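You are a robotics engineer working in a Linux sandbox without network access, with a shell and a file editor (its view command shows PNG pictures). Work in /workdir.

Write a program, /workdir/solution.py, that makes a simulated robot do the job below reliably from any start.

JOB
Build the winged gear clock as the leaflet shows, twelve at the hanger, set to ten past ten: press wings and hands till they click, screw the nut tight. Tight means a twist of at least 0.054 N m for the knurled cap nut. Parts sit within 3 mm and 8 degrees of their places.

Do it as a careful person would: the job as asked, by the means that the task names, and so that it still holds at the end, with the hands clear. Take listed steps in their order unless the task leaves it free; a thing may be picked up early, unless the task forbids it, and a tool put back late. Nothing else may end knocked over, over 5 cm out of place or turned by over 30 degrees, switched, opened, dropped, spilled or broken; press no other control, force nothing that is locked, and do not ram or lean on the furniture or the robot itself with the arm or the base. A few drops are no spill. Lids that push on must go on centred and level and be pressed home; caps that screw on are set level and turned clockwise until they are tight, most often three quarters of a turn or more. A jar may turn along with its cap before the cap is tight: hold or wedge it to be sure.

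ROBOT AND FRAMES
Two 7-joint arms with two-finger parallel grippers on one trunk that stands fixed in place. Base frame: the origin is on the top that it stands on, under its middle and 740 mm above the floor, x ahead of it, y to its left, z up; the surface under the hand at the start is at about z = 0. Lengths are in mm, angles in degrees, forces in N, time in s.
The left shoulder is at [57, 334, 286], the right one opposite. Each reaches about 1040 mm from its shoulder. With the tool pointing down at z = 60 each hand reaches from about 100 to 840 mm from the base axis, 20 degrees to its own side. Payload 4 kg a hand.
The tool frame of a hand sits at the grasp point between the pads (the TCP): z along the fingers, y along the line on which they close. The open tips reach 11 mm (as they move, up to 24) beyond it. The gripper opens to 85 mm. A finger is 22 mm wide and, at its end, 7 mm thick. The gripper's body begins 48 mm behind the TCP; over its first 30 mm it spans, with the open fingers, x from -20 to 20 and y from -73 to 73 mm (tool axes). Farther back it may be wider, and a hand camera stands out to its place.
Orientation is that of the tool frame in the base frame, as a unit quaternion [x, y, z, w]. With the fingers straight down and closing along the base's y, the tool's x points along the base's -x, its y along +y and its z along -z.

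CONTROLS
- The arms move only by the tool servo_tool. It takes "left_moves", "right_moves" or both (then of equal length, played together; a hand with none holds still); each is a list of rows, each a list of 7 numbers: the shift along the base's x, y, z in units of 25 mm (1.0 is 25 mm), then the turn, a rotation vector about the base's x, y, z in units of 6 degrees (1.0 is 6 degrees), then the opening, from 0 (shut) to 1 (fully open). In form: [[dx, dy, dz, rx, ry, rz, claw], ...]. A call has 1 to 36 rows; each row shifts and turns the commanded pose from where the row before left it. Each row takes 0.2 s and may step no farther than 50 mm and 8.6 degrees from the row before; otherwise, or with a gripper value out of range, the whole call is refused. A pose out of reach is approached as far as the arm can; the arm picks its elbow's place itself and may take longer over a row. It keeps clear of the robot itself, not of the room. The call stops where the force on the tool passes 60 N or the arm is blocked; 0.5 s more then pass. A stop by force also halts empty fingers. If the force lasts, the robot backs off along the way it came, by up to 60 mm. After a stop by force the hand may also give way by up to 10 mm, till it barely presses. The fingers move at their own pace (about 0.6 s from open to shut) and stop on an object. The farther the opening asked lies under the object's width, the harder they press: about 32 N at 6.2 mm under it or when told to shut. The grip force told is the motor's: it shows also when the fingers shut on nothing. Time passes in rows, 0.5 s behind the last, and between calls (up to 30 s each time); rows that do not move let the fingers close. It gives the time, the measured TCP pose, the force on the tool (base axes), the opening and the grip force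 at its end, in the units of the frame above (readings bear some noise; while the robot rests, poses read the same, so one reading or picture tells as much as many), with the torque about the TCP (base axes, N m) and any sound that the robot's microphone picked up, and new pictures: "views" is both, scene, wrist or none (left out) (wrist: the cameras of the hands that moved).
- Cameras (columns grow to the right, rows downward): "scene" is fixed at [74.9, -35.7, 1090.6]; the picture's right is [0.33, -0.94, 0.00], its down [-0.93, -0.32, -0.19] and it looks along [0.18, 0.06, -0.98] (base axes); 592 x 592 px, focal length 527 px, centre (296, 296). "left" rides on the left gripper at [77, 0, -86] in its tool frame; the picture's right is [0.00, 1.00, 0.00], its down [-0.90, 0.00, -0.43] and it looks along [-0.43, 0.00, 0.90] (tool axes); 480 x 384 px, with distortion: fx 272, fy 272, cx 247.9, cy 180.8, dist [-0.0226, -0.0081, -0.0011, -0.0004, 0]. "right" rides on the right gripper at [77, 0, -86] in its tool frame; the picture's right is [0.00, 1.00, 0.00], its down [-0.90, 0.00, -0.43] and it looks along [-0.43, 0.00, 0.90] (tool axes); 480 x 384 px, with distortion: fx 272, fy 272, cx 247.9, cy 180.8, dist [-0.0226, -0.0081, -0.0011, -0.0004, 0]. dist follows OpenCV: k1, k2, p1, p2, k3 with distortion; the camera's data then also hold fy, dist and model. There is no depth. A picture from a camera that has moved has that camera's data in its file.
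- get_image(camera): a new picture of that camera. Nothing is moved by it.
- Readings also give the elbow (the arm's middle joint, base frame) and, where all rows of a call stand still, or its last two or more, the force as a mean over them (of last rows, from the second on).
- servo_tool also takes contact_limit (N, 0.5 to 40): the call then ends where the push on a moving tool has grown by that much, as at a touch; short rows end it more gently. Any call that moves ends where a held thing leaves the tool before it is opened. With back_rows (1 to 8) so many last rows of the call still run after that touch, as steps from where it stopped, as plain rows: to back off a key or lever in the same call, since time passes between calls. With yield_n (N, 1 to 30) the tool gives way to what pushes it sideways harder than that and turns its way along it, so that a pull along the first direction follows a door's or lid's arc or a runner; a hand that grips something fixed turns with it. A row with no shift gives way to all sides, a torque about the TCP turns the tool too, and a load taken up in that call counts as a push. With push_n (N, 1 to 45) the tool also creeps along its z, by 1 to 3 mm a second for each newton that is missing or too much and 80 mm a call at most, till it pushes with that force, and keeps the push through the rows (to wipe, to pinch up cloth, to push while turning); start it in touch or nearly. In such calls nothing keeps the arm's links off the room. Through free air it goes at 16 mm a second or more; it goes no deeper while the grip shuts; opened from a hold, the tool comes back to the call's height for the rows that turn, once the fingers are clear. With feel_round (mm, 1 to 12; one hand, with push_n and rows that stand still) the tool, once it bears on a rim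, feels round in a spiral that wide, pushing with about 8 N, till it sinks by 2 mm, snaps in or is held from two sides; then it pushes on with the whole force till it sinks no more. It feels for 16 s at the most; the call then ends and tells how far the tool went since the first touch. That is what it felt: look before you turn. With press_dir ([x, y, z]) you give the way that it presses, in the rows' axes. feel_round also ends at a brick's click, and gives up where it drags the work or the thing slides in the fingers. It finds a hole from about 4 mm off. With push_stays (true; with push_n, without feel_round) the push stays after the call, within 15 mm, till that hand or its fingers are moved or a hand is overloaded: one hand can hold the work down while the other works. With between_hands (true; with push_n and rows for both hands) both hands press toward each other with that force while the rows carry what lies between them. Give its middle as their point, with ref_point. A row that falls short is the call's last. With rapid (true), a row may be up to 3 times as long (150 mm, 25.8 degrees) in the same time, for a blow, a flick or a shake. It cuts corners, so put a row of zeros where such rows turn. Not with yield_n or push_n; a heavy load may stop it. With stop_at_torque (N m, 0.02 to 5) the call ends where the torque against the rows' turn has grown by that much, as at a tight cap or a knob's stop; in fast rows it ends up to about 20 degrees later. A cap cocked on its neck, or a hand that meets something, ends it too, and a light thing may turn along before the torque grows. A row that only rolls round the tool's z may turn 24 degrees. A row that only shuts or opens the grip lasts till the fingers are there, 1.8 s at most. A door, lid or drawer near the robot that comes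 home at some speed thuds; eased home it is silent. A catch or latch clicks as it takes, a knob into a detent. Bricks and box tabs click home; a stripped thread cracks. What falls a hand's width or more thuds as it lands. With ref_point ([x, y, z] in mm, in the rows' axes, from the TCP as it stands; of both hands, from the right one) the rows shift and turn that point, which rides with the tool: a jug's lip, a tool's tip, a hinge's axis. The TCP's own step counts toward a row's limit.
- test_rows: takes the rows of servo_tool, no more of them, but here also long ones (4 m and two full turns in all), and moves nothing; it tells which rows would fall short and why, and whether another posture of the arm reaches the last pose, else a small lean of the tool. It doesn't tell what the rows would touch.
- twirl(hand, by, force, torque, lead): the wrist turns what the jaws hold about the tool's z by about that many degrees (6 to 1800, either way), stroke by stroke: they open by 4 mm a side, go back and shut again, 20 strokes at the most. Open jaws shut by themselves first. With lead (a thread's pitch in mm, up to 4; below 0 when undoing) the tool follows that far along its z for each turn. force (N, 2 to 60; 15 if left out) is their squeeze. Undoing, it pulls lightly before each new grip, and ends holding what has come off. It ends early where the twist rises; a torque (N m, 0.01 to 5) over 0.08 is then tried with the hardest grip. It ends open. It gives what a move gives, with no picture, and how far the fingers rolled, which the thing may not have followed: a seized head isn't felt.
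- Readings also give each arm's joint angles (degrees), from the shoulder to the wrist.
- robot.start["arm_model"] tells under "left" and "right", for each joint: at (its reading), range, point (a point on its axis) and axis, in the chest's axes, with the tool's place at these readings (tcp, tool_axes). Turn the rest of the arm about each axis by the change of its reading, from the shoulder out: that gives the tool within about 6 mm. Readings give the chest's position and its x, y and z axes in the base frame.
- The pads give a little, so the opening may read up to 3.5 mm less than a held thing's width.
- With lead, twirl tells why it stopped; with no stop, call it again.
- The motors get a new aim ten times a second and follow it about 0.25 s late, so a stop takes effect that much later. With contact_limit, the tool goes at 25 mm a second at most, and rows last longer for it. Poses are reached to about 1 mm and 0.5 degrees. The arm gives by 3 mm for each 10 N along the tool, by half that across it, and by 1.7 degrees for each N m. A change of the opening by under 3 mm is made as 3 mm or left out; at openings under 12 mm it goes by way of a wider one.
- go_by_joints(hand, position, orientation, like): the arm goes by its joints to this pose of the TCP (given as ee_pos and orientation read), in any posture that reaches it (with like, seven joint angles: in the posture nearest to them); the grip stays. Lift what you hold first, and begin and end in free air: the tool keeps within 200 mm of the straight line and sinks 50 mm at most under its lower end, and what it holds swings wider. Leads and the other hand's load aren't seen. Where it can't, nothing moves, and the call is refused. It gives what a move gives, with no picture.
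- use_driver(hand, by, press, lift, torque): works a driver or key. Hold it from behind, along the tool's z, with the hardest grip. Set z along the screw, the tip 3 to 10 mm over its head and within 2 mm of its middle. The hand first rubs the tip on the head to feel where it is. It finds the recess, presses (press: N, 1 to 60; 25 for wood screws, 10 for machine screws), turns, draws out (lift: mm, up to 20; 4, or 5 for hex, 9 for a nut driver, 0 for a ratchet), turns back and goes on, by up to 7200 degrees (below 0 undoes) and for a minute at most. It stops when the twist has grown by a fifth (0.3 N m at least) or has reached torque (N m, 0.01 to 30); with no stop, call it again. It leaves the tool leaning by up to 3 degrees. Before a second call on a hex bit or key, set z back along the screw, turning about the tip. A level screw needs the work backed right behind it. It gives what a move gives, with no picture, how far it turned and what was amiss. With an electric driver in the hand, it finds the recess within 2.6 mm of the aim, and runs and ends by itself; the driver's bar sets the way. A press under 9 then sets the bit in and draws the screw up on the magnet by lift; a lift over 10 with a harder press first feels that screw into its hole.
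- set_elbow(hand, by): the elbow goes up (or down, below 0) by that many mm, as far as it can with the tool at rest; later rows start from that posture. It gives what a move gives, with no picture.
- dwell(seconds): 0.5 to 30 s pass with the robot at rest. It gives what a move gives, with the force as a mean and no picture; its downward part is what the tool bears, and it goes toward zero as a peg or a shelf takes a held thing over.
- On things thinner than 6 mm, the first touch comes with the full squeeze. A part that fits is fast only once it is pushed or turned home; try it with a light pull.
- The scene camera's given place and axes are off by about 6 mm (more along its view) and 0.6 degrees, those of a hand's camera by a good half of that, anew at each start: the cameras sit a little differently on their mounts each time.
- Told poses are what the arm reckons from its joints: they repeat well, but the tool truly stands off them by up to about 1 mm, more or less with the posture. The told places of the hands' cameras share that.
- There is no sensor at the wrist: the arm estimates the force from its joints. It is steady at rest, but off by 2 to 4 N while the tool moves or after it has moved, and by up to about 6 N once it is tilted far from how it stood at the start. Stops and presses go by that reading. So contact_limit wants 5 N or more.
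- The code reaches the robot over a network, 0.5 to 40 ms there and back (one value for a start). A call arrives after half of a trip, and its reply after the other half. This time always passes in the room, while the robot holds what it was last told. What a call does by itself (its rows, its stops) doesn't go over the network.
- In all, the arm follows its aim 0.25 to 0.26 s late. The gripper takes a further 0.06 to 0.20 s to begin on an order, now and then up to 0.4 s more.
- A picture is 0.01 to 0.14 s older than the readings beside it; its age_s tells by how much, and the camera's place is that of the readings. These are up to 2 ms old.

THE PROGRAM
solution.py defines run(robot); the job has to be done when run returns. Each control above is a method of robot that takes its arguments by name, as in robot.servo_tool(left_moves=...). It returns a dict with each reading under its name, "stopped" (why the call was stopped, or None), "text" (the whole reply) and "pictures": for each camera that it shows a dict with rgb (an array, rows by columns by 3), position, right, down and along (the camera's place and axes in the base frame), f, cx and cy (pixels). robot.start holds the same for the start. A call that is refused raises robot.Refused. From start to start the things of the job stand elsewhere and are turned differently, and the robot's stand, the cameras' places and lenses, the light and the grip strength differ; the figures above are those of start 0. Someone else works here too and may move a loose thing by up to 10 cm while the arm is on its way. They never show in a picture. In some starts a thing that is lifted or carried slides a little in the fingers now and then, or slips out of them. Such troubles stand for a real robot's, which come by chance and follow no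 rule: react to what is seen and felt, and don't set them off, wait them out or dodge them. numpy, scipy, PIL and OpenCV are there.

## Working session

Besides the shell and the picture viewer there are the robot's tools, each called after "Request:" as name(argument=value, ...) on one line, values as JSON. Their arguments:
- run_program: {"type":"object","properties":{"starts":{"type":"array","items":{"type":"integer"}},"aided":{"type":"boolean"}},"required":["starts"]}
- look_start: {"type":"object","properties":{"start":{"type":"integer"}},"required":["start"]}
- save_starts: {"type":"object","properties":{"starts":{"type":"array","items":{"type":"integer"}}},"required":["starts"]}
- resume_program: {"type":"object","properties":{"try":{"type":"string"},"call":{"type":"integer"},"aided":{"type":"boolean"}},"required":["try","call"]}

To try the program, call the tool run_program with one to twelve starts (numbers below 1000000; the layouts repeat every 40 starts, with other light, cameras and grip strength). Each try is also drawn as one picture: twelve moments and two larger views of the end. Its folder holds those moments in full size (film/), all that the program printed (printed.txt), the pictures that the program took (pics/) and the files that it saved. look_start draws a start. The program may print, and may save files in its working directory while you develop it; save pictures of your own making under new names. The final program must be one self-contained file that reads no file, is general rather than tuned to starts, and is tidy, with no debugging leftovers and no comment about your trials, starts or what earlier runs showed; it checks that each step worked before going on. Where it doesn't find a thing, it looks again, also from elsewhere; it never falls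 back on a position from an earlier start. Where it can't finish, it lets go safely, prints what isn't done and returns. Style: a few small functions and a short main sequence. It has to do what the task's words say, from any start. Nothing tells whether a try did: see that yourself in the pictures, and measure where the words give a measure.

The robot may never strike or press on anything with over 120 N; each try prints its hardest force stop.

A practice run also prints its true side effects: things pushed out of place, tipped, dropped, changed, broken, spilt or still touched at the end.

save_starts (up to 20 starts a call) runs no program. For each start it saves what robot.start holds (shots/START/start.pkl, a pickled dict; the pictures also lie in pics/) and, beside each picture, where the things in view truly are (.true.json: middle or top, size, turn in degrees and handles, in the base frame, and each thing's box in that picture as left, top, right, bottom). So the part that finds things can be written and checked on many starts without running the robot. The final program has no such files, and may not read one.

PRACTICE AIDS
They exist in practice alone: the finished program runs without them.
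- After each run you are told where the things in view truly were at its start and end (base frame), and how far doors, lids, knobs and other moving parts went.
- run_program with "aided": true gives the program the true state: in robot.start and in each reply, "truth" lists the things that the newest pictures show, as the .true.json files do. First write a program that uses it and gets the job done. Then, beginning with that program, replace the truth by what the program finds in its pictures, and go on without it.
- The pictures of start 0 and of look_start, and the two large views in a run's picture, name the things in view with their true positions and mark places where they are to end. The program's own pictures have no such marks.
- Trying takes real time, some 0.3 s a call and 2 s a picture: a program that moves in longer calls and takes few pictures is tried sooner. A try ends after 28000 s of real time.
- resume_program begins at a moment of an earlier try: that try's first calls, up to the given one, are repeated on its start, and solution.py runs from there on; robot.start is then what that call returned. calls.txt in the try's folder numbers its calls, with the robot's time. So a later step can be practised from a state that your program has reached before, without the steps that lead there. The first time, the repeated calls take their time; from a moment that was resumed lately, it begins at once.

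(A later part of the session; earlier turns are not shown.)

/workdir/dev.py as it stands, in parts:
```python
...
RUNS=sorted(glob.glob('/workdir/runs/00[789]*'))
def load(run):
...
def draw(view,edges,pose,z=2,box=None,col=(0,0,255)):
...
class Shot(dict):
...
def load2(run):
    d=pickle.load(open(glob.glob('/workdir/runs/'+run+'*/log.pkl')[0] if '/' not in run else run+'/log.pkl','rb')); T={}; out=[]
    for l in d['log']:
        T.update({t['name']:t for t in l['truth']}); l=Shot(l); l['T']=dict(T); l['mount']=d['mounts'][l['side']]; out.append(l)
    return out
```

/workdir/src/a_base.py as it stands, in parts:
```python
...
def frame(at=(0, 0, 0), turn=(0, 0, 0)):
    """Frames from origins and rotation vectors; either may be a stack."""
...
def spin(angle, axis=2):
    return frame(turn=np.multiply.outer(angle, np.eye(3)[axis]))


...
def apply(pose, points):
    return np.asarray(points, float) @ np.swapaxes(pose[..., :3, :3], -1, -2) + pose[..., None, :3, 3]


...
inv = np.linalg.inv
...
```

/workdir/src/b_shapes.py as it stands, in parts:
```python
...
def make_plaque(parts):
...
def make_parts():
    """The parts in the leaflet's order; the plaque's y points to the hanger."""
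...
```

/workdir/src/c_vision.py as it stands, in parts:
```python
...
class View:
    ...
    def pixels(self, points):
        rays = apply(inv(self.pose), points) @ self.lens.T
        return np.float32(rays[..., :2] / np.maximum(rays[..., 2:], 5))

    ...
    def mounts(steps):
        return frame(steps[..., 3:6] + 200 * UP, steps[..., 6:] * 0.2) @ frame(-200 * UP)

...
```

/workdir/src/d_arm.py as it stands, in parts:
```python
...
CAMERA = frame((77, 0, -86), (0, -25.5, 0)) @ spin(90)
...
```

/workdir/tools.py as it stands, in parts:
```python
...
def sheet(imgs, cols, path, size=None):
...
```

View /workdir/v/a.png

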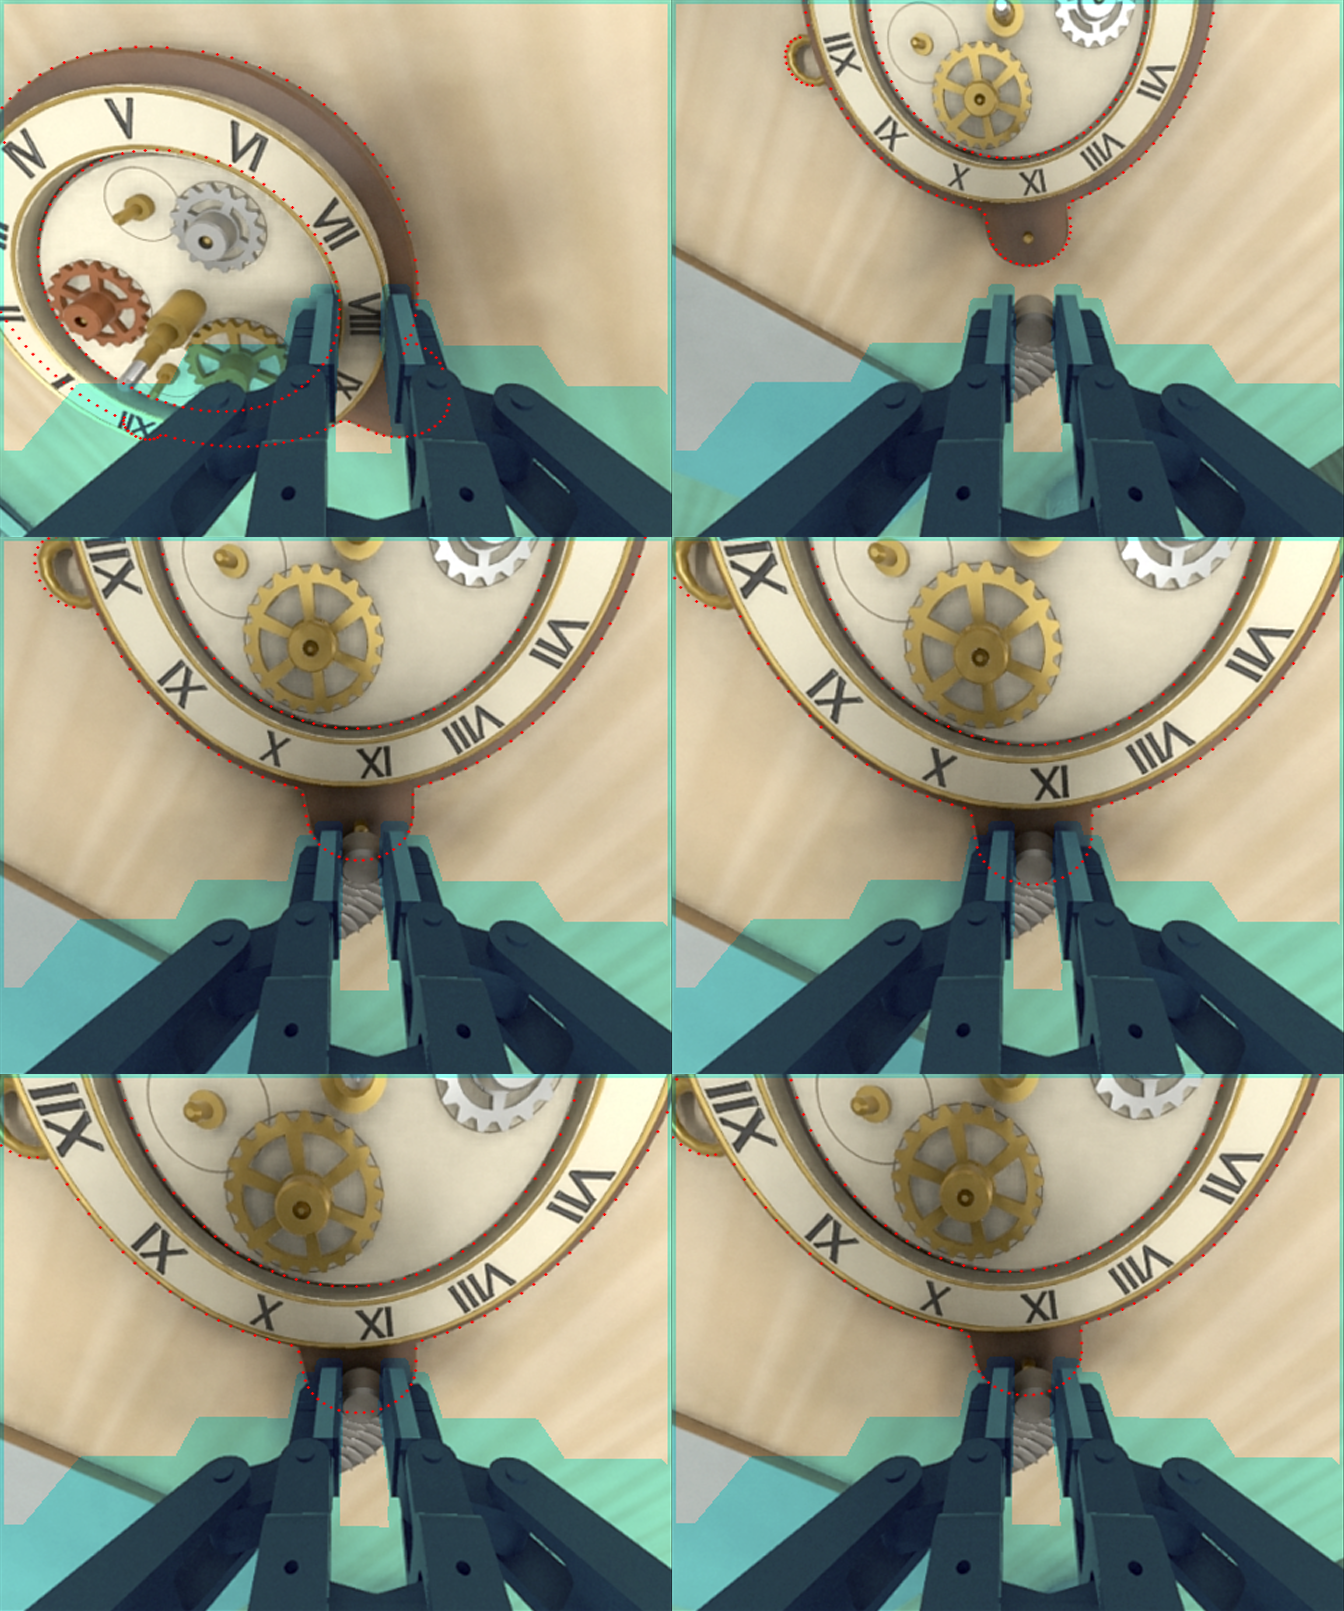

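```bash
cd /workdir; sed -n 330,520p runs/013_start4/printed.txt | grep -v "fit_plaque" | cut -c1-200
```

```text
 695  1178     recognise #169 [280. -72.   6.] ['left  0.35', 'right 0.15-', 'black 0.13-', 'hour  0.13-', 'minut 0.14-'] missing 0
 695  1178    confirm #169 left 0.35 [283.2 -72.1   6.2] tilt 3 err [-1.5  0.5 -0.4] t3/0 y1
 695  1178    plan #169 left lean -0 hub [ 0.   0.  24.1] seat
 701  1192    move #170 {'contact_limit': 8}  off [-0.4  0.1 -0.1] F [-1.1  0.9  3.6]
 702  1193    move #170 shut 15.9
 703  1193   put_on 
 708  1199     fit_held #171 0.25 hub [-0.2  0.2 22.7] turned [-0.3 -2.3  4. ] w 15.9 | on seat [-1.2 -0.7 67.7] -4.0 err [0.3 0.9 1.2] t2/2 y-2
 709  1202     move #171 {'contact_limit': 8}  off [-0.3 -0.3 -0.4] F [-0.9  1.9  0.7]
 710  1202     fit_held #172 0.27 hub [-0.   0.7 22.7] turned [-0.4  0.1  0.5] w 15.9 | on seat [ 0.1 -1.  15.6] -0.7 err [0.2 0.6 2.1] t1/3 y-3
 712  1205    move #172 {'contact_limit': 6} touch off [-0.1 -0.9  5.4] F [-1.2  2.7  2.8]
 713  1205    fit_held #173 0.27 hub [ 0.1  0.7 22.8] turned [-0.2  0.4  0.3] w 15.9 | on seat [ 0.7 -0.7  2.3] -0.6 err [0.4 0.  1.5] t0/3 y-3
 724  1221     fit_held #176 0.26 hub [ 0.2  0.  22.5] turned [-0.   1.1 -0.9] w 15.9 | on seat [ 0.7  0.3 66.2] 1.1 err [-0.   0.2  0.9] t1/3 y-2
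 725  1224     move #176 {'contact_limit': 8}  off [-0.1 -0.3 -0.9] F [-0.3  2.6  0.7]
 726  1224     fit_held #177 0.27 hub [ 0.  -0.1 22.3] turned [-0.  -0.1 -0.3] w 15.9 | on seat [ 0.  -0.1 15.2] 0.5 err [-0.3  0.9  1.3] t0/2 y-1
 728  1227    move #177 {'contact_limit': 6} touch off [ 0.9 -0.7  5.5] F [-1.3  1.5  3.5]
 729  1227    fit_held #178 0.29 hub [ 0.1 -0.1 22.7] turned [-0.2  0.  -0. ] w 15.9 | on seat [1.1 0.1 2.2] 0.2 err [0.4 0.3 1.7] t0/2 y-2
 740  1243     fit_held #181 0.28 hub [ 0.4  0.3 22.4] turned [ 0.1  0.5 -0. ] w 15.9 | on seat [-0.1 -0.2 66.7] -0.0 err [-0.2  0.4  1.5] t0/2 y-2
 741  1246     move #181 {'contact_limit': 8}  off [ 0.4  0.4 -0.7] F [-1.5  1.9  1.7]
 742  1246     fit_held #182 0.27 hub [ 0.4  0.3 22.2] turned [ 0.  -0.2 -0.2] w 15.9 | on seat [-0.   0.5 15.6] 0.1 err [0.3 0.8 1.9] t0/2 y-2
 744  1249    move #182 {'contact_limit': 6} touch off [ 0.3 -0.3  5.7] F [-0.3  1.3  4.4]
 745  1249    fit_held #183 0.28 hub [ 0.4 -0.  22.4] turned [-0.3  0.7  0.1] w 15.9 | on seat [ 1.5 -0.1  2.5] 0.1 err [0.6 0.7 1.5] t1/3 y-2
 756  1262    misfit #185 left wing 0.34 [ 1.8 -0.   2.2] tilt 6.7 yaw 5.5 err [-1.1 -0.4  0.3] t7/6 y1
 756  1262    turn_true 
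 761  1272     move #185 {'contact_limit': 8}  off [0.2 0.7 0.1] F [-1.7  1.8  2.5]
 762  1273     move #185 shut 15.9
 774  1288    misfit #187 left wing 0.34 [ 2.1 -0.2  2.4] tilt 5.4 yaw 0.7 err [-1.5 -0.6  0.3] t5/5 y1
 774  1288    press 
 777  1294     move #187 shut 0.0
 781  1298     move #188 {'contact_limit': 6} touch off [ 0.3 -0.7  3. ] F [-0.7  0.4  2.3]
 782  1300     HEARD snap
 782  1300     move #188 {'push_n': 20, 'press_dir': [0, 0, -1]}  off [-0.5  0.7 -2.2] F [-3.2  2.  18.9]
 791  1311    misfit #190 left wing 0.36 [ 1.2  0.1 -0.4] tilt 0.7 yaw 0.6 err [-1.8 -0.2 -0.4] t1/0 y2
 791  1311  install =========== right wing
 791  1311   take 
 800  1324     recognise #192 [454. 319.  12.] ['right 0.33', 'hour  0.15-', 'minut 0.15'] missing 0
 800  1324    confirm #192 left 0.33 [453.8 319.3  12.7] tilt 5 err [-0.8 -0.9 -1.6] t5/0 y-1
 800  1324    plan #192 left lean -0 hub [ 0.   0.  25.1] seat
 806  1337    move #193 {'contact_limit': 8}  off [-0.7 -0.1  0.4] F [-2.   1.6  2.4]
 807  1338    move #193 shut 15.6
 808  1339   put_on 
 813  1344     fit_held #194 0.26 hub [ 0.6  0.1 23.9] turned [-0.1 -3.3  0.8] w 15.6 | on seat [-0.5  0.4 68. ] -1.1 err [-0.7  0.8 -1.3] t3/6 y-1
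 814  1347     move #194 {'contact_limit': 8}  off [0.3 0.6 0.6] F [-1.1  1.9  2. ]
 815  1347     fit_held #195 0.25 hub [ 1.2  0.7 22.5] turned [ 0.3 -1.8 -0.7] w 15.6 | on seat [-0.2 -0.  18.1] 0.4 err [-1.3 -0.1  0.4] t2/4 y1
 825  1366     fit_held #198 0.29 hub [ 1.7  1.1 22.7] turned [ 0.5 -1.8 -0.9] w 15.6 | on seat [-0.3  0.3 66. ] 1.3 err [-1.  -0.2 -0.8] t2/2 y2
 835  1380     fit_held #201 0.29 hub [ 1.3  1.  22.7] turned [ 0.2 -3.5 -2.3] w 15.6 | on seat [-0.2  0.5 67.6] 2.5 err [-1.4 -0.8 -0.8] t4/3 y1
 845  1396     fit_held #204 0.29 hub [ 1.4  1.3 23.2] turned [ 0.3 -2.9 -2. ] w 15.6 | on seat [-0.8  0.  66.6] 2.4 err [-1.5 -0.8 -1.3] t3/3 y1
 855  1413     fit_held #207 0.30 hub [ 1.1  1.5 23. ] turned [ 0.1 -0.1  0.1] w 15.6 | on seat [-1.1 -0.6 66.8] 0.1 err [-1.5 -0.8 -0.4] t0/1 y1
 865  1429     fit_held #210 0.30 hub [ 1.6  1.1 23.1] turned [ 0.2 -0.1  0.2] w 15.6 | on seat [ 0.6 -0.  67.2] -0.2 err [-1.1 -0.2 -0.2] t0/1 y1
 875  1447     fit_held #213 0.31 hub [ 1.1  1.4 22.9] turned [ 0.  -0.3 -0.2] w 15.6 | on seat [-0.7 -0.  66.6] 0.1 err [-1.5 -0.4 -0.7] t0/2 y1
right wing: it could not be lined up
 882  1456   set_down 
 885  1464    move #215 {'contact_limit': 6} touch off [-0.1  0.5 10.1] F [-1.4  2.2  2.9]
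 888  1467   take 
 897  1478     recognise #217 [340. -72.   6.] ['right 0.36', 'black 0.13-', 'hour  0.14', 'minut 0.14-'] missing 0
 897  1478    confirm #217 left 0.36 [339.8 -70.6   4.6] tilt 4 err [-1.3 -0.2 -1.8] t4/0 y-1
 897  1478    plan #217 left lean -0 hub [ 0.  -0.  24.1] seat
 903  1491    move #218 {'contact_limit': 8}  off [-0.   0.5  1.2] F [-2.5  2.9  6.6]
 904  1492    move #218 shut 15.6
 905  1493   put_on 
 906  1494     HEARD thud
 906  1494     STOPPED servo_tool stopped in row 3 (left hand): the held thing left the tool; the commanded pose is now the measured one
right wing: it is not in the fingers
right wing: it is not in the fingers
 910  1499   take 
 919  1510     recognise #220 [340. -71.   4.] [] missing 1
 919  1510     hunt right wing near [339.6 -70.6   4. ]
 933  1536      recognise #224 [ 299. -130.   12.] ['right 0.17', 'black 0.13-', 'hour  0.12-', 'minut 0.13-'] missing 0
right wing: it lay elsewhere
 935  1541   take 
 951  1568     recognise #228 [ 294. -163.   11.] ['right 0.17'] missing 0
 951  1568    confirm #228 left 0.17 [ 294.  -162.5    8.9] tilt 160 err [ 0.4 -0.7  3.6] t160/179 y0
right wing: there is no way to take it
 953  1574   take 
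 969  1608     recognise #232 [ 294. -163.    9.] ['right 0.17-', 'minut 0.16-'] missing 1
 969  1608     hunt right wing near [ 294.  -162.5    8.9]
 983  1635      recognise #236 [ 298. -133.   12.] ['right 0.20', 'black 0.14-', 'hour  0.12-', 'minut 0.12-'] missing 0
right wing: it lay elsewhere
 985  1639   take 
1001  1667     recognise #240 [ 295. -163.   11.] ['right 0.18'] missing 0
1001  1667    confirm #240 left 0.18 [ 294.5 -163.1   11.1] tilt 159 err [ 1.1 -1.2  4.9] t159/179 y-0
1001  1667    plan #240 left lean -125 hub [11.  -0.  21.1] STAGE
1007  1686    move #241 {'contact_limit': 8}  off [ 0.2 -0.4 -0.2] F [-0.3  1.2  1.9]
1008  1687    move #241 shut 0.0
right wing: it is not in the fingers
1010  1689   take 
1027  1720     recognise #245 [ 295. -163.   10.] ['right 0.19-'] missing 1
1027  1720     hunt right wing near [ 294.7 -162.6   10.4]
1041  1750      recognise #249 [360.  -4.  12.] [] missing 1
1049  1765      recognise #251 [ 300. -133.   12.] ['right 0.19', 'black 0.14-', 'hour  0.12-', 'minut 0.15-'] missing 0
right wing: it lay elsewhere
1051  1770   take 
1067  1800     recognise #255 [ 299. -166.   13.] ['right 0.17'] missing 0
1067  1800    confirm #255 left 0.17 [ 298.9 -166.4   10.5] tilt 165 err [ 1.5 -1.3  4.7] t165/179 y0
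1067  1800    plan #255 right lean -125 hub [ 8.   0.  20.1] STAGE
1089  1842     recognise #259 [ 299. -166.   11.] ['right 0.19', 'minut 0.16-'] missing 0
1089  1842    confirm #259 right 0.19 [ 297.8 -166.1    9.8] tilt 164 err [ 0.5 -1.   3.8] t164/179 y-0
1089  1842    plan #259 right lean -140 hub [ 8.  -0.  20.1] STAGE
1095  1862    move #260 {'contact_limit': 8}  off [-0.1  0.2  0.2] F [-1.5 -0.4  1. ]
1096  1864    move #260 shut 0.0
right wing: it is not in the fingers
1098  1866   take 
1115  1901     recognise #264 [ 298. -166.   10.] ['right 0.18', 'hour  0.35-', 'minut 0.15-'] missing 0
1115  1901    confirm #264 right 0.18 [ 293.4 -165.6   10.5] tilt 168 err [ 0.8 -0.8  5. ] t168/180 y0
1115  1901    plan #264 left lean -140 hub [ 8.  -0.  23.1] STAGE
1137  1943     recognise #268 [ 293. -166.   11.] ['right 0.18', 'minut 0.16-'] missing 0
1137  1943    confirm #268 left 0.18 [ 293.4 -165.1   10.5] tilt 158 err [ 0.8 -0.3  4.3] t158/180 y-0
1137  1943    plan #268 left lean -140 hub [ 8.  -0.  19.1] STAGE
1143  1963    move #269 {'contact_limit': 8}  off [ 0.3 -0.3  0.6] F [-1.   1.   1.9]
1144  1964    move #269 shut 0.0
right wing: it is not in the fingers
1146  1966   take 
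1163  1993     recognise #273 [ 293. -165.   10.] ['minut 0.16-'] missing 1
1163  1993     hunt right wing near [ 293.5 -165.1   10.3]
1177  2024      recognise #277 [ 302. -136.   12.] ['right 0.17'] missing 0
right wing: it lay elsewhere
Not done: right wing, black gear, verdigris gear, hour hand, minute hand, cap nut
1184  2036  pictures 278 real 2170 cpu 302
```

```bash
cd /workdir; grep -l "left the tool" runs/*/printed.txt; grep -n "left the tool\|thud" runs/*/printed.txt | cut -c1-200; sed -n '340,346p;900,908p' runs/013_start4/calls.txt | cut -c1-330; ls runs
```

```text
runs/013_start4/printed.txt
runs/013_start6/printed.txt
runs/013_start4/printed.txt:103: 344   644     STOPPED servo_tool stopped in row 1 (left hand): the held thing left the tool; the commanded pose is now the measured one
runs/013_start4/printed.txt:446: 906  1494     HEARD thud
runs/013_start4/printed.txt:447: 906  1494     STOPPED servo_tool stopped in row 3 (left hand): the held thing left the tool; the commanded pose is now the measured one
runs/013_start6/printed.txt:253: 552   975     STOPPED servo_tool stopped in row 2 (left hand): the held thing left the tool; the commanded pose is now the measured one
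runs/013_start6/printed.txt:288: 606  1077     STOPPED go_by_joints stopped (left hand): the held thing left the tool; the commanded pose is now the measured one
runs/013_start6/printed.txt:390: 786  1438     STOPPED servo_tool stopped in row 2 (left hand): the held thing left the tool; the commanded pose is now the measured one
340 639.7 s servo_tool
341 639.8 s get_image
342 641.9 s servo_tool
343 643.4 s go_by_joints
344 644.3 s servo_tool
345 645.4 s servo_tool
346 646.1 s servo_tool
900 1487.1 s servo_tool
901 1488.0 s servo_tool
902 1488.1 s get_image
903 1490.7 s servo_tool
904 1491.8 s servo_tool
905 1492.6 s servo_tool
906 1494.0 s servo_tool
907 1496.3 s go_by_joints
908 1497.0 s servo_tool
002_start1
004_start0
005_start4
006_start4
007_start7
008_start0
008_start17
008_start2
008_start5
009_start13
009_start18
009_start22
009_start26
009_start37
009_start38
010_start36
011_start35
012_start35
013_start35
013_start4
013_start6
```

```bash
cd /workdir; cat > t14.py <<'E'
from dev import *
L=load2('013_start4'); parts=make_parts(); pl=make_plaque(parts); P={p.name:p for p in parts}
ims=[]
for k,n,kk in ((95,'left wing',97),(96,'left wing',97),(97,'left wing',97),(191,'right wing',193),(192,'right wing',193),(189,'left wing',191),(190,'left wing',191),(239,'right wing',241),(240,'right wing',241)):
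    l=L[k]; ims.append(draw(l['view'],P[n].edges,L[kk]['poses'][n],3.6,64))
sheet(ims,3,'v/a.png')
print(L[240]['T']['right wing'],L[96]['T']['left wing'],L[190]['T']['left wing'],L[190]['T']['clock plaque'])
E
python t14.py
```

```text
{'name': 'right wing', 'centre': [295.0, -163.0, 6.0], 'size': [67.0, 61.0, 12.0], 'yaw': -67.0, 'tilt': 179, 'foot_top_z': [0.0, 12.0]} {'name': 'left wing', 'centre': [472.0, 403.0, 14.0], 'size': [67.0, 61.0, 12.0], 'yaw': -82.0, 'tilt': 0, 'foot_top_z': [8.0, 20.0]} {'name': 'left wing', 'centre': [246.0, 177.0, 24.0], 'size': [67.0, 61.0, 12.0], 'yaw': -48.0, 'tilt': 0, 'foot_top_z': [18.0, 30.0]} {'name': 'clock plaque', 'centre': [320.0, 77.0, 32.0], 'size': [236.0, 189.0, 64.0], 'yaw': -47.0, 'tilt': 0, 'foot_top_z': [0.0, 64.0]}
```

View /workdir/v/a.png

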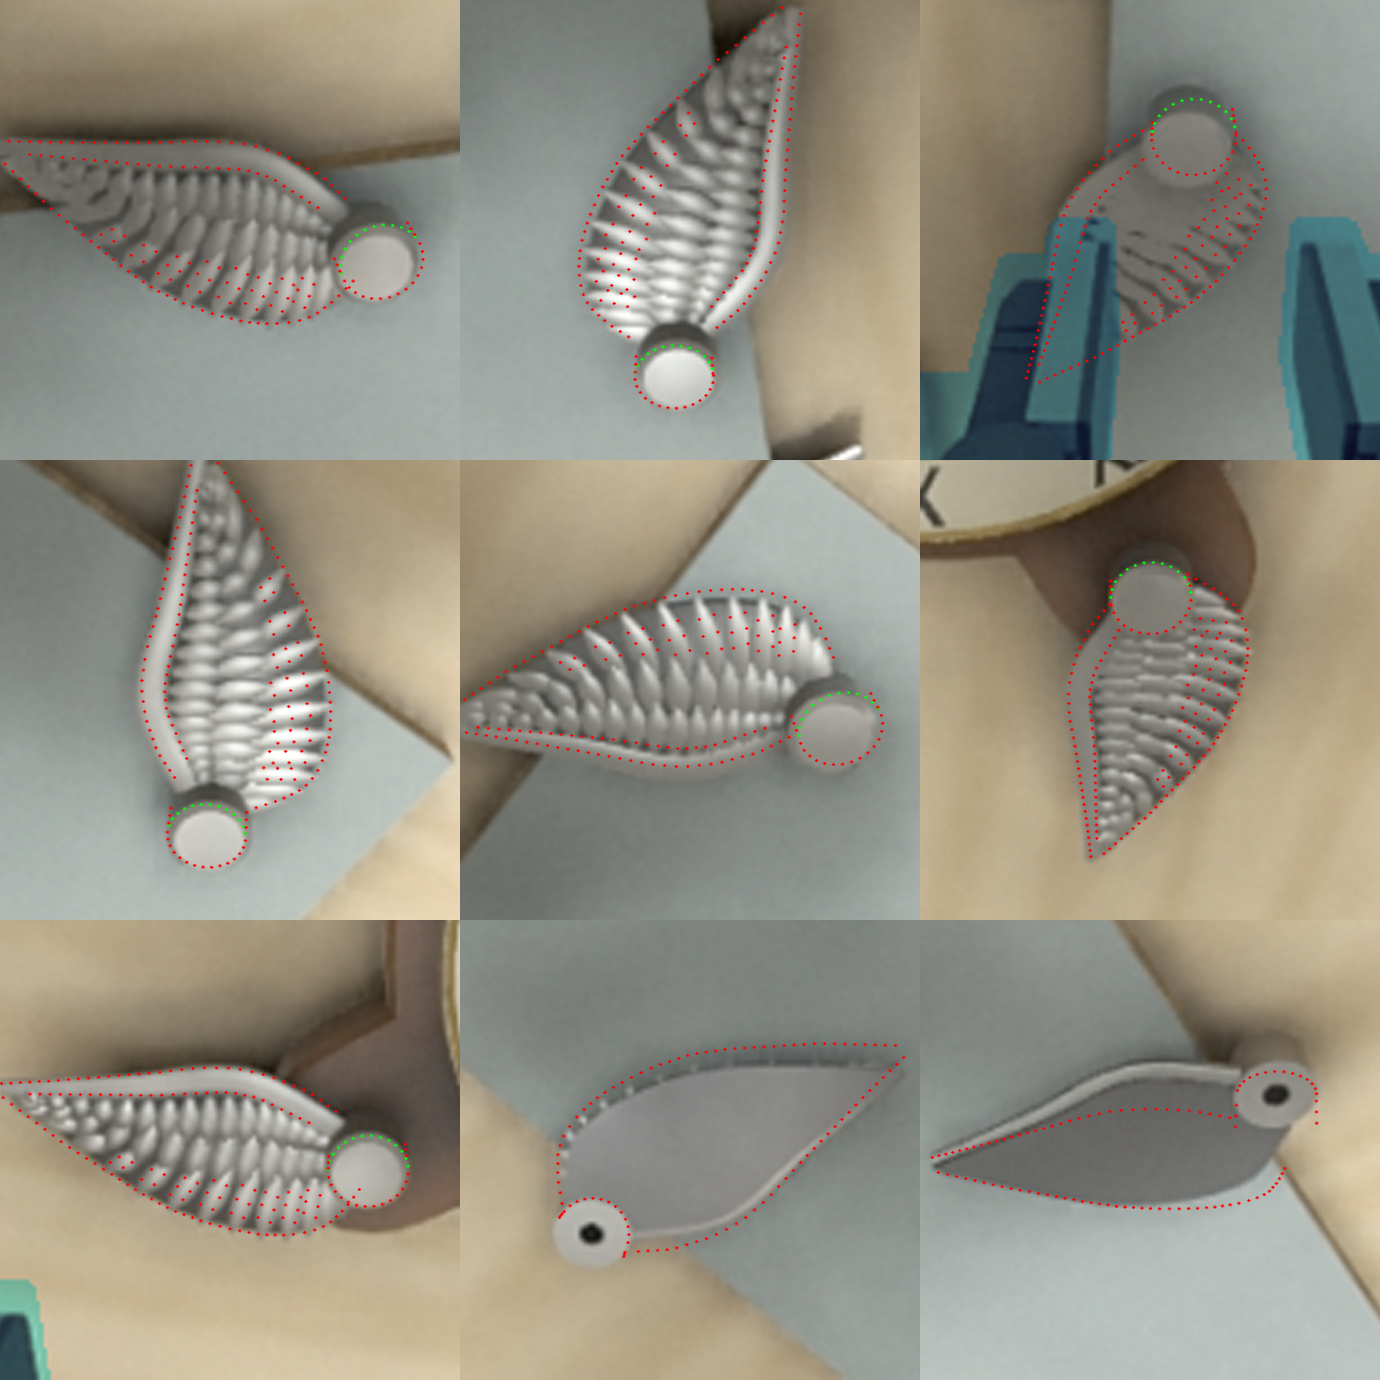

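```bash
cd /workdir; sed -n '72,400p' runs/013_start6/printed.txt | grep -v "fit_plaque" | grep -B3 -A6 "left the tool" | cut -c1-200; grep -c "take" runs/013_start*/printed.txt; grep "fit_held" runs/013_start35/printed.txt | sed -n '1,200p' | awk '{print $1,$4,$5,$6,$7,$8,$9,$10,$11,$12,$13,$14,$15,$16,$17}' | sed -n '1,50p'
```

```text
 549   972    move #133 {'contact_limit': 8}  off [-0.   0.4 -0. ] F [-0.2  0.5 -1. ]
 550   974    move #133 shut 18.9
 551   974   put_on 
 552   975     STOPPED servo_tool stopped in row 2 (left hand): the held thing left the tool; the commanded pose is now the measured one
numeral ring: it is not in the fingers
numeral ring: it is not in the fingers
 556   981   take 
 564   992     see_ring #135 0.49 err [ 0.9 -0.   0.6] t0/0 y-1
 564   992    confirm #135 left 0.00 [308.9  -4.   13.6] tilt 0 err [ 0.9 -0.   0.6] t0/0 y-1
 564   992    plan #135 left lean -0 hub [ 0. 67. 24.] seat
--
 599  1061     fit_held #145 0.31 hub [ 3.9 -0.5 27.2] turned [1.2 0.6 4. ] w 17.9 | on seat [ 0.5 -0.3 63.5] -3.8 err [-0.6 -0.1  0.9] t1/3 y-1
 600  1064     move #145 {'contact_limit': 8}  off [-0.3 -0.  -0.4] F [-0.1 -1.8 -1.3]
 601  1064     fit_held #146 0.34 hub [ 0.7 -0.5 26.9] turned [0.2 0.3 0. ] w 17.9 | on seat [ 0.4 -0.1  9. ] -0.2 err [ 0.1 -0.7  0.7] t0/1 y-0
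 606  1077     STOPPED go_by_joints stopped (left hand): the held thing left the tool; the commanded pose is now the measured one
numeral ring: it is not in the fingers
numeral ring: it is not in the fingers
 612  1090   take 
 620  1107     see_ring #150 0.13 
 620  1107     hunt numeral ring near [ 350.1 -228.7   32.7]
 626  1119      see_ring #152 0.22 
--
 783  1432     fit_held #193 0.32 hub [ 3.   0.4 25.4] turned [ 0.3 -0.1  2.5] w 18.4 | on seat [ 0.2 -0.6 66.2] -2.5 err [ 0.2 -0.5  0.6] t0/1 y1
 784  1435     move #193 {'contact_limit': 8}  off [-0.3  0.3 -0.3] F [ 0.   0.2 -2. ]
 785  1435     fit_held #194 0.34 hub [ 0.1  0.1 25. ] turned [ 0.  -0.  -0.1] w 18.4 | on seat [-0.2 -0.5  9.2] -0.1 err [ 0.2 -0.3  1.1] t0/0 y0
 786  1438     STOPPED servo_tool stopped in row 2 (left hand): the held thing left the tool; the commanded pose is now the measured one
numeral ring: it could not be lined up
numeral ring: it is not in the fingers
 794  1454   take 
 801  1466     see_ring #198 0.43 err [ 0.3 -0.6  0.6] t2/3 y-1
 801  1466    confirm #198 left 0.00 [ 347.3 -241.6   27.6] tilt 2 err [ 0.3 -0.6  0.6] t2/3 y-1
 801  1466    plan #198 left lean -0 hub [ -0. -67.  24.] seat
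runs/013_start35/printed.txt:17
runs/013_start4/printed.txt:19
runs/013_start6/printed.txt:13
188 #37 0.29 hub [ 4. 0.1 24.7] turned [ 0.1 1.5 -0.3] w 14.1
190 #38 0.25 hub [ 3.8 0.4 24.8] turned [0.2 0.2 0.3] w 14.1 |
193 #39 0.23 hub [ 3.9 0.3 25.3] turned [ 0.5 -1.3 1. ] w
225 #45 0.30 hub [-0.4 0.3 24.2] turned [-0.2 0.9 0.4] w 13.6 | on
227 #46 0.29 hub [-0.7 0.4 24.7] turned [-0.1 -0.7 -0.5] w 13.6 | on
230 #47 0.31 hub [-0.6 0.3 25.1] turned [-0. -0.7 0.5] w 13.6 | on
277 #55 0.32 hub [-4. -1.2 23.1] turned [-0.8 0.2 -0.6] w 14.1 | on
279 #56 0.35 hub [-4. -1.1 23.3] turned [-0.2 -0.1 0. ] w 14.1 |
282 #57 0.34 hub [-4.4 -1. 23.6] turned [-0.1 -0.6 -0. ] w 14.1 |
318 #63 0.33 hub [-0.7 -0.7 26.2] turned [-1.2 0.6 -0.1] w 18.9 | on
320 #64 0.37 hub [ 0.6 -0.8 25.7] turned [0.2 0.2 0. ] w 18.9
323 #65 0.37 hub [ 0.5 -0.6 26.1] turned [-1.3 -0.2 0.3] w 18.9 |
334 #68 0.35 hub [ 0.4 -0.8 25.8] turned [-0.9 0.6 0. ] w 18.9
336 #69 0.37 hub [ 0.8 -0.7 25.8] turned [ 0.2 0.3 -0. ] w
346 #72 0.36 hub [ 0.7 -0.6 25.9] turned [-0.2 -0.1 0.1] w 18.9 |
348 #73 0.37 hub [ 1. -0.7 25.8] turned [ 0.2 0.2 -0.1] w 18.9
358 #76 0.36 hub [ 0.2 -0.8 25.7] turned [-0.2 -0.2 -0.1] w 18.9 |
360 #77 0.37 hub [ 1.5 -0.8 25.7] turned [ 0.2 0.1 -0. ] w
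370 #80 0.36 hub [ 0.6 -0.6 26.1] turned [-0.2 -0. 0.1] w 18.9 |
372 #81 0.38 hub [ 0.8 -1. 25.6] turned [0.2 0. 0. ] w 18.9
404 #87 0.35 hub [ 1.2 0.5 22.3] turned [ 0.1 -0.8 -0.9] w 18.9
406 #88 0.38 hub [ 0.2 0.7 21.4] turned [-0.6 -0.3 -0.3] w 18.9 |
432 #92 0.35 hub [-1.1 -1.1 25.1] turned [-1. 1.4 -0.7] w 18.4 | on
434 #93 0.39 hub [ 0.5 -1. 25.1] turned [0. 0. 0.] w 18.4 |
437 #94 0.37 hub [ 0.4 -0.8 24.5] turned [0.2 0.7 0. ] w 18.4
448 #97 0.37 hub [ 0.5 -0.8 24.8] turned [-0.4 0.6 0.1] w 18.4 |
450 #98 0.39 hub [ 0.7 -1. 24.6] turned [0.1 0.2 0.1] w 18.4 |
453 #99 0.38 hub [ 1. -1. 24.8] turned [0. 0.5 0. ] w 18.4
464 #102 0.37 hub [ 0.9 -0.7 25. ] turned [-0.5 0.5 -0. ] w
466 #103 0.39 hub [ 1.3 -0.6 24.7] turned [ 0.1 0.1 -0. ] w
469 #104 0.38 hub [ 1.3 -0.5 24.9] turned [0.1 0.9 0.1] w 18.4 |
480 #107 0.36 hub [ 1.4 -0.9 24.4] turned [-0.4 1. -0. ] w 17.9
482 #108 0.39 hub [ 1.6 -0.8 24.4] turned [ 0. -0. 0.1] w 17.9
492 #111 0.36 hub [ 1.4 -0.6 24.4] turned [-0.1 -0.1 -0.1] w 17.9 |
494 #112 0.39 hub [ 1.7 -0.6 24.4] turned [ 0.2 0.2 -0. ] w
497 #113 0.36 hub [ 1.5 -0.6 24.4] turned [-0.1 0.6 -0. ] w 18.4
508 #116 0.35 hub [ 1.5 -1. 24.5] turned [-0.6 0.4 -0.1] w 17.9 |
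510 #117 0.38 hub [ 2. -0.7 24.4] turned [0.2 0.3 0. ] w 17.9
513 #118 0.36 hub [ 1.8 -1.2 24. ] turned [ 0.2 0.6 -0. ]
524 #121 0.35 hub [ 2.1 -0.5 24.2] turned [-0.2 0.3 0. ] w 17.9
526 #122 0.38 hub [ 2.1 -0.7 24. ] turned [ 0.1 0.4 -0.1] w
536 #125 0.35 hub [ 2.2 -0.7 24.4] turned [-0. -0.3 0. ] w 17.9
538 #126 0.38 hub [ 2.4 -0.6 24.3] turned [ 0.2 0.2 -0. ] w
548 #129 0.35 hub [ 2. -0.8 24.2] turned [-0.1 -0.2 0.1] w 17.9 |
550 #130 0.37 hub [ 2.1 -0.7 23.9] turned [ 0.3 0.4 -0.1] w 17.9
560 #133 0.36 hub [ 2.5 -0.7 24.3] turned [-0.3 -0.3 0.1] w 17.9 |
562 #134 0.38 hub [ 2.2 -0.4 23.7] turned [ 0.3 0.3 -0.1] w 17.9
594 #140 0.37 hub [-0.2 -1.2 25.4] turned [-0.8 0.7 -0.1] w 18.9 | on
596 #141 0.40 hub [ 0.2 -0.8 25.3] turned [0.2 0.2 0. ] w 18.9
599 #142 0.39 hub [ 0.6 -1.1 25.3] turned [-1.1 -0.3 -0. ] w 18.9
```

```bash
cd /workdir; ls v pics | head -80; ls runs/002_start1/pics runs/004_start0/pics runs/005_start4/pics | head -90
```

```text
pics:

v:
a.png
b.png
s.png
s1.png
sv.png
runs/002_start1/pics:
000_left.json
000_left.png
000_right.json
000_right.png
000_scene.json
000_scene.png

runs/004_start0/pics:
000_left.json
000_left.png
000_right.json
000_right.png
000_scene.json
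000_scene.png
005_left.json
005_left.png
007_left.json
007_left.png
009_left.json
009_left.png
012_left.json
012_left.png
014_left.json
014_left.png
016_left.json
016_left.png
019_left.json
019_left.png
021_left.json
021_left.png

runs/005_start4/pics:
000_left.json
000_left.png
000_right.json
000_right.png
000_scene.json
000_scene.png
005_right.json
005_right.png
007_right.json
007_right.png
009_right.json
009_right.png
012_right.json
012_right.png
014_right.json
014_right.png
016_right.json
016_right.png
019_right.json
019_right.png
021_right.json
021_right.png
023_right.json
023_right.png
025_right.json
025_right.png
028_right.json
028_right.png
030_right.json
030_right.png
032_right.json
032_right.png
036_right.json
036_right.png
038_right.json
038_right.png
040_right.json
040_right.png
043_right.json
043_right.png
045_right.json
045_right.png
047_right.json
047_right.png
049_right.json
049_right.png
052_right.json
052_right.png
054_right.json
054_right.png
056_right.json
056_right.png
058_right.json
058_right.png
060_right.json
060_right.png
063_right.json
```

```bash
cd /workdir; cat > t15.py <<'E'
from dev import *
out=[]
for run in ('013_start4','013_start35','013_start6'):
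    L=load2(run); LP=L[-1]['poses']['leaflet']@frame((0,-96,0))@spin(70,0)
    best=[]
    for k,l in enumerate(L[:60]):
        T=l['pose']@CAMERA
        q=apply(inv(T),apply(LP,[(0,70,0),(150,70,0)]))
        uv=q[:,:2]/q[:,2:]
        if (q[:,2]>0).all() and (abs(uv)<[.85,.6]).all(): best.append((q[:,2].mean(),k))
    print(sorted(best)[:5])
    for _,k in sorted(best)[:1]:
        v=L[k]['view']; X,Y=np.meshgrid(np.arange(-215,215,.33),np.arange(160,0,-.33))
        uv=v.pixels(apply(LP,np.stack([X,Y,0*X],-1)))
        out.append(cv2.remap(v.rgb[:,:,::-1].copy(),uv,None,cv2.INTER_CUBIC))
sheet(out,1,'v/a.png')
E
python t15.py
```

```text
[(np.float64(275.50512381015335), 2)]
[(np.float64(276.8624555688913), 2)]
[(np.float64(273.17818107017774), 6)]
```

View /workdir/v/a.png

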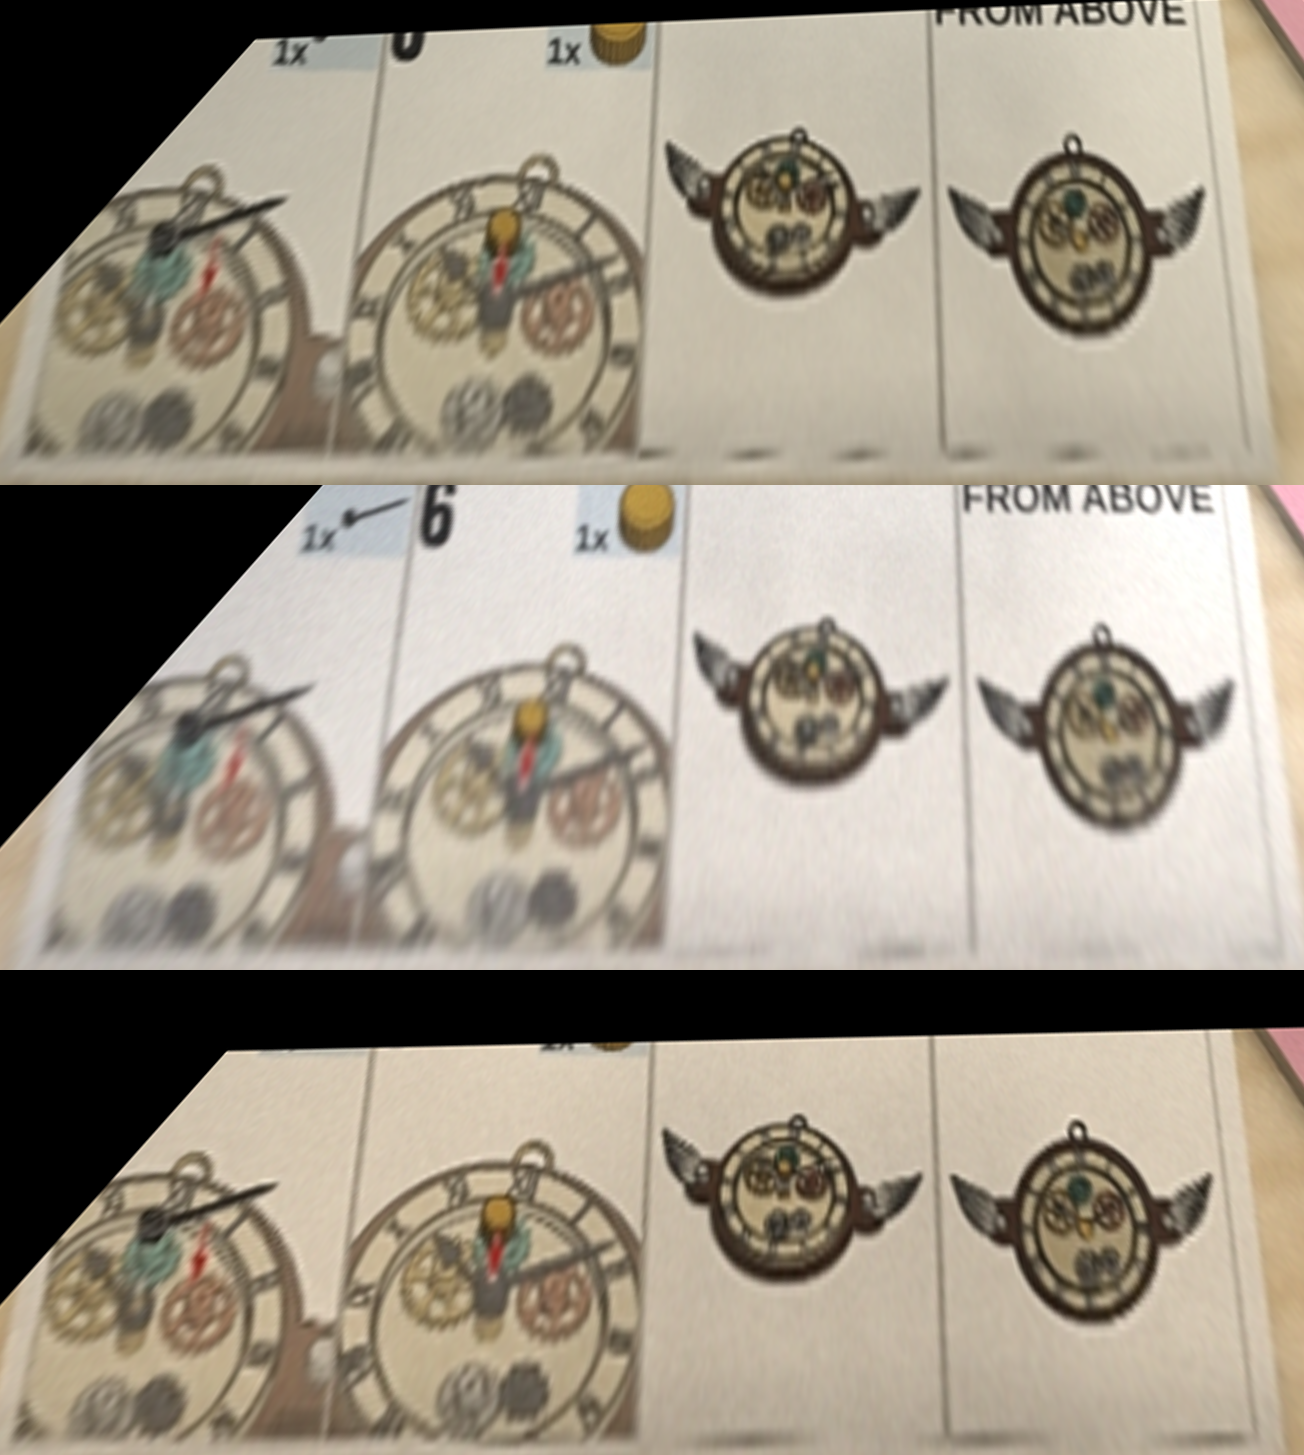

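```bash
cd /workdir; cat > t16.py <<'E'
# collect scenes of flat-lying wings
from dev import *
parts=make_parts(); P={p.name:p for p in parts}
S={}
logs=[(r[-12:],load(r)[0]) for r in RUNS]+[(r,load2(r)) for r in ('013_start4','013_start35')]
for r,L in logs:
    for k,l in enumerate(L):
        for t in l['truth']:
            if 'wing' in t['name'] and (t['tilt']==0 or t['tilt']>175) and l['width']>20 and t['foot_top_z'][0] in (0,8,18):
                T=l['pose']@CAMERA; q=apply(inv(T),[t['centre']])[0]
                if 0<q[2]<235 and abs(q[0]/q[2])<.6 and -.5<q[1]/q[2]<.2:
                    S.setdefault((r,t['name'],tuple(t['centre']),t['yaw'],t['tilt']),[]).append(l['view'])
for k,v in S.items(): print(k,len(v))
pickle.dump({k:[dict(v.__dict__) for v in V[:6]] for k,V in S.items()},open('wings.pkl','wb'))
E
python t16.py
```

```text
Still running in the background as job /tmp/bash_jobs.1000/5c90ea3c2d44 (pid 4114).
```

```bash
cd /workdir; free -m | head -3; cat >> dev.py <<'E'
def load1(run):
    log=pickle.load(open(run+'/log.pkl','rb')); T={}; out=[]
    try: M=pickle.load(open(run+'/mounts.pkl','rb'))
    except FileNotFoundError: M={}
    for l in log:
        T.update({t['name']:t for t in l['truth']}); l=Shot(l); l['T']=dict(T); l['mount']=M.get(l['side'],np.eye(4))
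        l['pic']=dict(l['pic']); l['pic']['rgb']=cv2.imencode('.png',l['pic']['rgb'])[1]; out.append(l)
    return out
E
cat > t16.py <<'E'
# collect scenes of flat-lying wings
from dev import *
S={}
for r in RUNS+['013_start4','013_start35']:
    L=load1(r) if '/' in r else load2(r); r=r[-12:]
    for k,l in enumerate(L):
        for t in l['truth']:
            if 'wing' in t['name'] and (t['tilt']==0 or t['tilt']>175) and l['width']>20 and t['foot_top_z'][0] in (0,8,18):
                T=l['pose']@CAMERA; q=apply(inv(T),[t['centre']])[0]
                if 0<q[2]<235 and abs(q[0]/q[2])<.6 and -.5<q[1]/q[2]<.2:
                    S.setdefault((r,t['name'],tuple(t['centre']),t['yaw'],t['tilt']),[]).append(dict(l))
for k,v in S.items(): print(k,len(v))
pickle.dump({k:V[:6] for k,V in S.items()},open('wings.pkl','wb'))
E
timeout 300 python t16.py
```

```text
               total        used        free      shared  buff/cache   available
Mem:            3984         252        3825          13          62        3732
Swap:              0           0           0
('s/007_start7', 'right wing', (399.0, 373.0, 14.0), -33.0, 0) 2
('s/008_start0', 'right wing', (422.0, 335.0, 14.0), 23.0, 0) 2
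('/008_start17', 'right wing', (408.0, -15.0, 14.0), -41.0, 0) 2
('s/008_start2', 'right wing', (384.0, 60.0, 14.0), -94.0, 0) 2
('s/008_start5', 'left wing', (378.0, 178.0, 14.0), 0.0, 0) 2
('/009_start13', 'left wing', (450.0, 466.0, 14.0), -118.0, 0) 2
('/009_start13', 'right wing', (406.0, 337.0, 14.0), 33.0, 0) 2
('/009_start18', 'left wing', (432.0, 422.0, 14.0), -93.0, 0) 2
('/009_start18', 'right wing', (387.0, 278.0, 14.0), 90.0, 0) 2
('/009_start22', 'right wing', (390.0, 36.0, 14.0), 162.0, 0) 2
('/009_start26', 'right wing', (425.0, 5.0, 14.0), -90.0, 0) 2
('/009_start37', 'left wing', (428.0, 402.0, 14.0), 166.0, 0) 2
('/009_start37', 'right wing', (407.0, 267.0, 14.0), -12.0, 0) 2
('/009_start38', 'left wing', (389.0, 469.0, 14.0), 50.0, 0) 2
('/009_start38', 'right wing', (436.0, 377.0, 14.0), -82.0, 0) 2
('013_start4', 'left wing', (472.0, 403.0, 14.0), -82.0, 0) 6
('013_start4', 'right wing', (456.0, 319.0, 14.0), -6.0, 0) 8
('013_start4', 'left wing', (307.0, -72.0, 6.0), -32.0, 0) 3
('013_start4', 'left wing', (283.0, -72.0, 6.0), -52.0, 0) 3
('013_start4', 'left wing', (246.0, 177.0, 24.0), -48.0, 0) 2
('013_start4', 'right wing', (342.0, -72.0, 6.0), -29.0, 0) 3
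('013_start4', 'right wing', (295.0, -163.0, 6.0), -67.0, 179) 19
('013_start4', 'right wing', (299.0, -166.0, 6.0), -62.0, 179) 15
('013_start4', 'right wing', (294.0, -166.0, 6.0), -71.0, 180) 9
('013_start4', 'right wing', (286.0, -163.0, 6.0), -86.0, 180) 6
('013_start35', 'right wing', (435.0, 348.0, 14.0), 34.0, 0) 2
('013_start35', 'left wing', (460.0, 472.0, 14.0), -81.0, 0) 5
('013_start35', 'left wing', (300.0, -57.0, 6.0), -56.0, 0) 3
('013_start35', 'left wing', (310.0, -58.0, 6.0), -57.0, 0) 3
('013_start35', 'left wing', (330.0, -57.0, 6.0), -56.0, 0) 3
('013_start35', 'left wing', (341.0, -58.0, 6.0), -56.0, 0) 3
('013_start35', 'left wing', (311.0, -58.0, 6.0), -56.0, 0) 3
('013_start35', 'left wing', (410.0, -8.0, 6.0), 152.0, 0) 3
('013_start35', 'left wing', (412.0, -8.0, 6.0), 146.0, 0) 3
('013_start35', 'left wing', (342.0, -57.0, 6.0), 145.0, 0) 3
```

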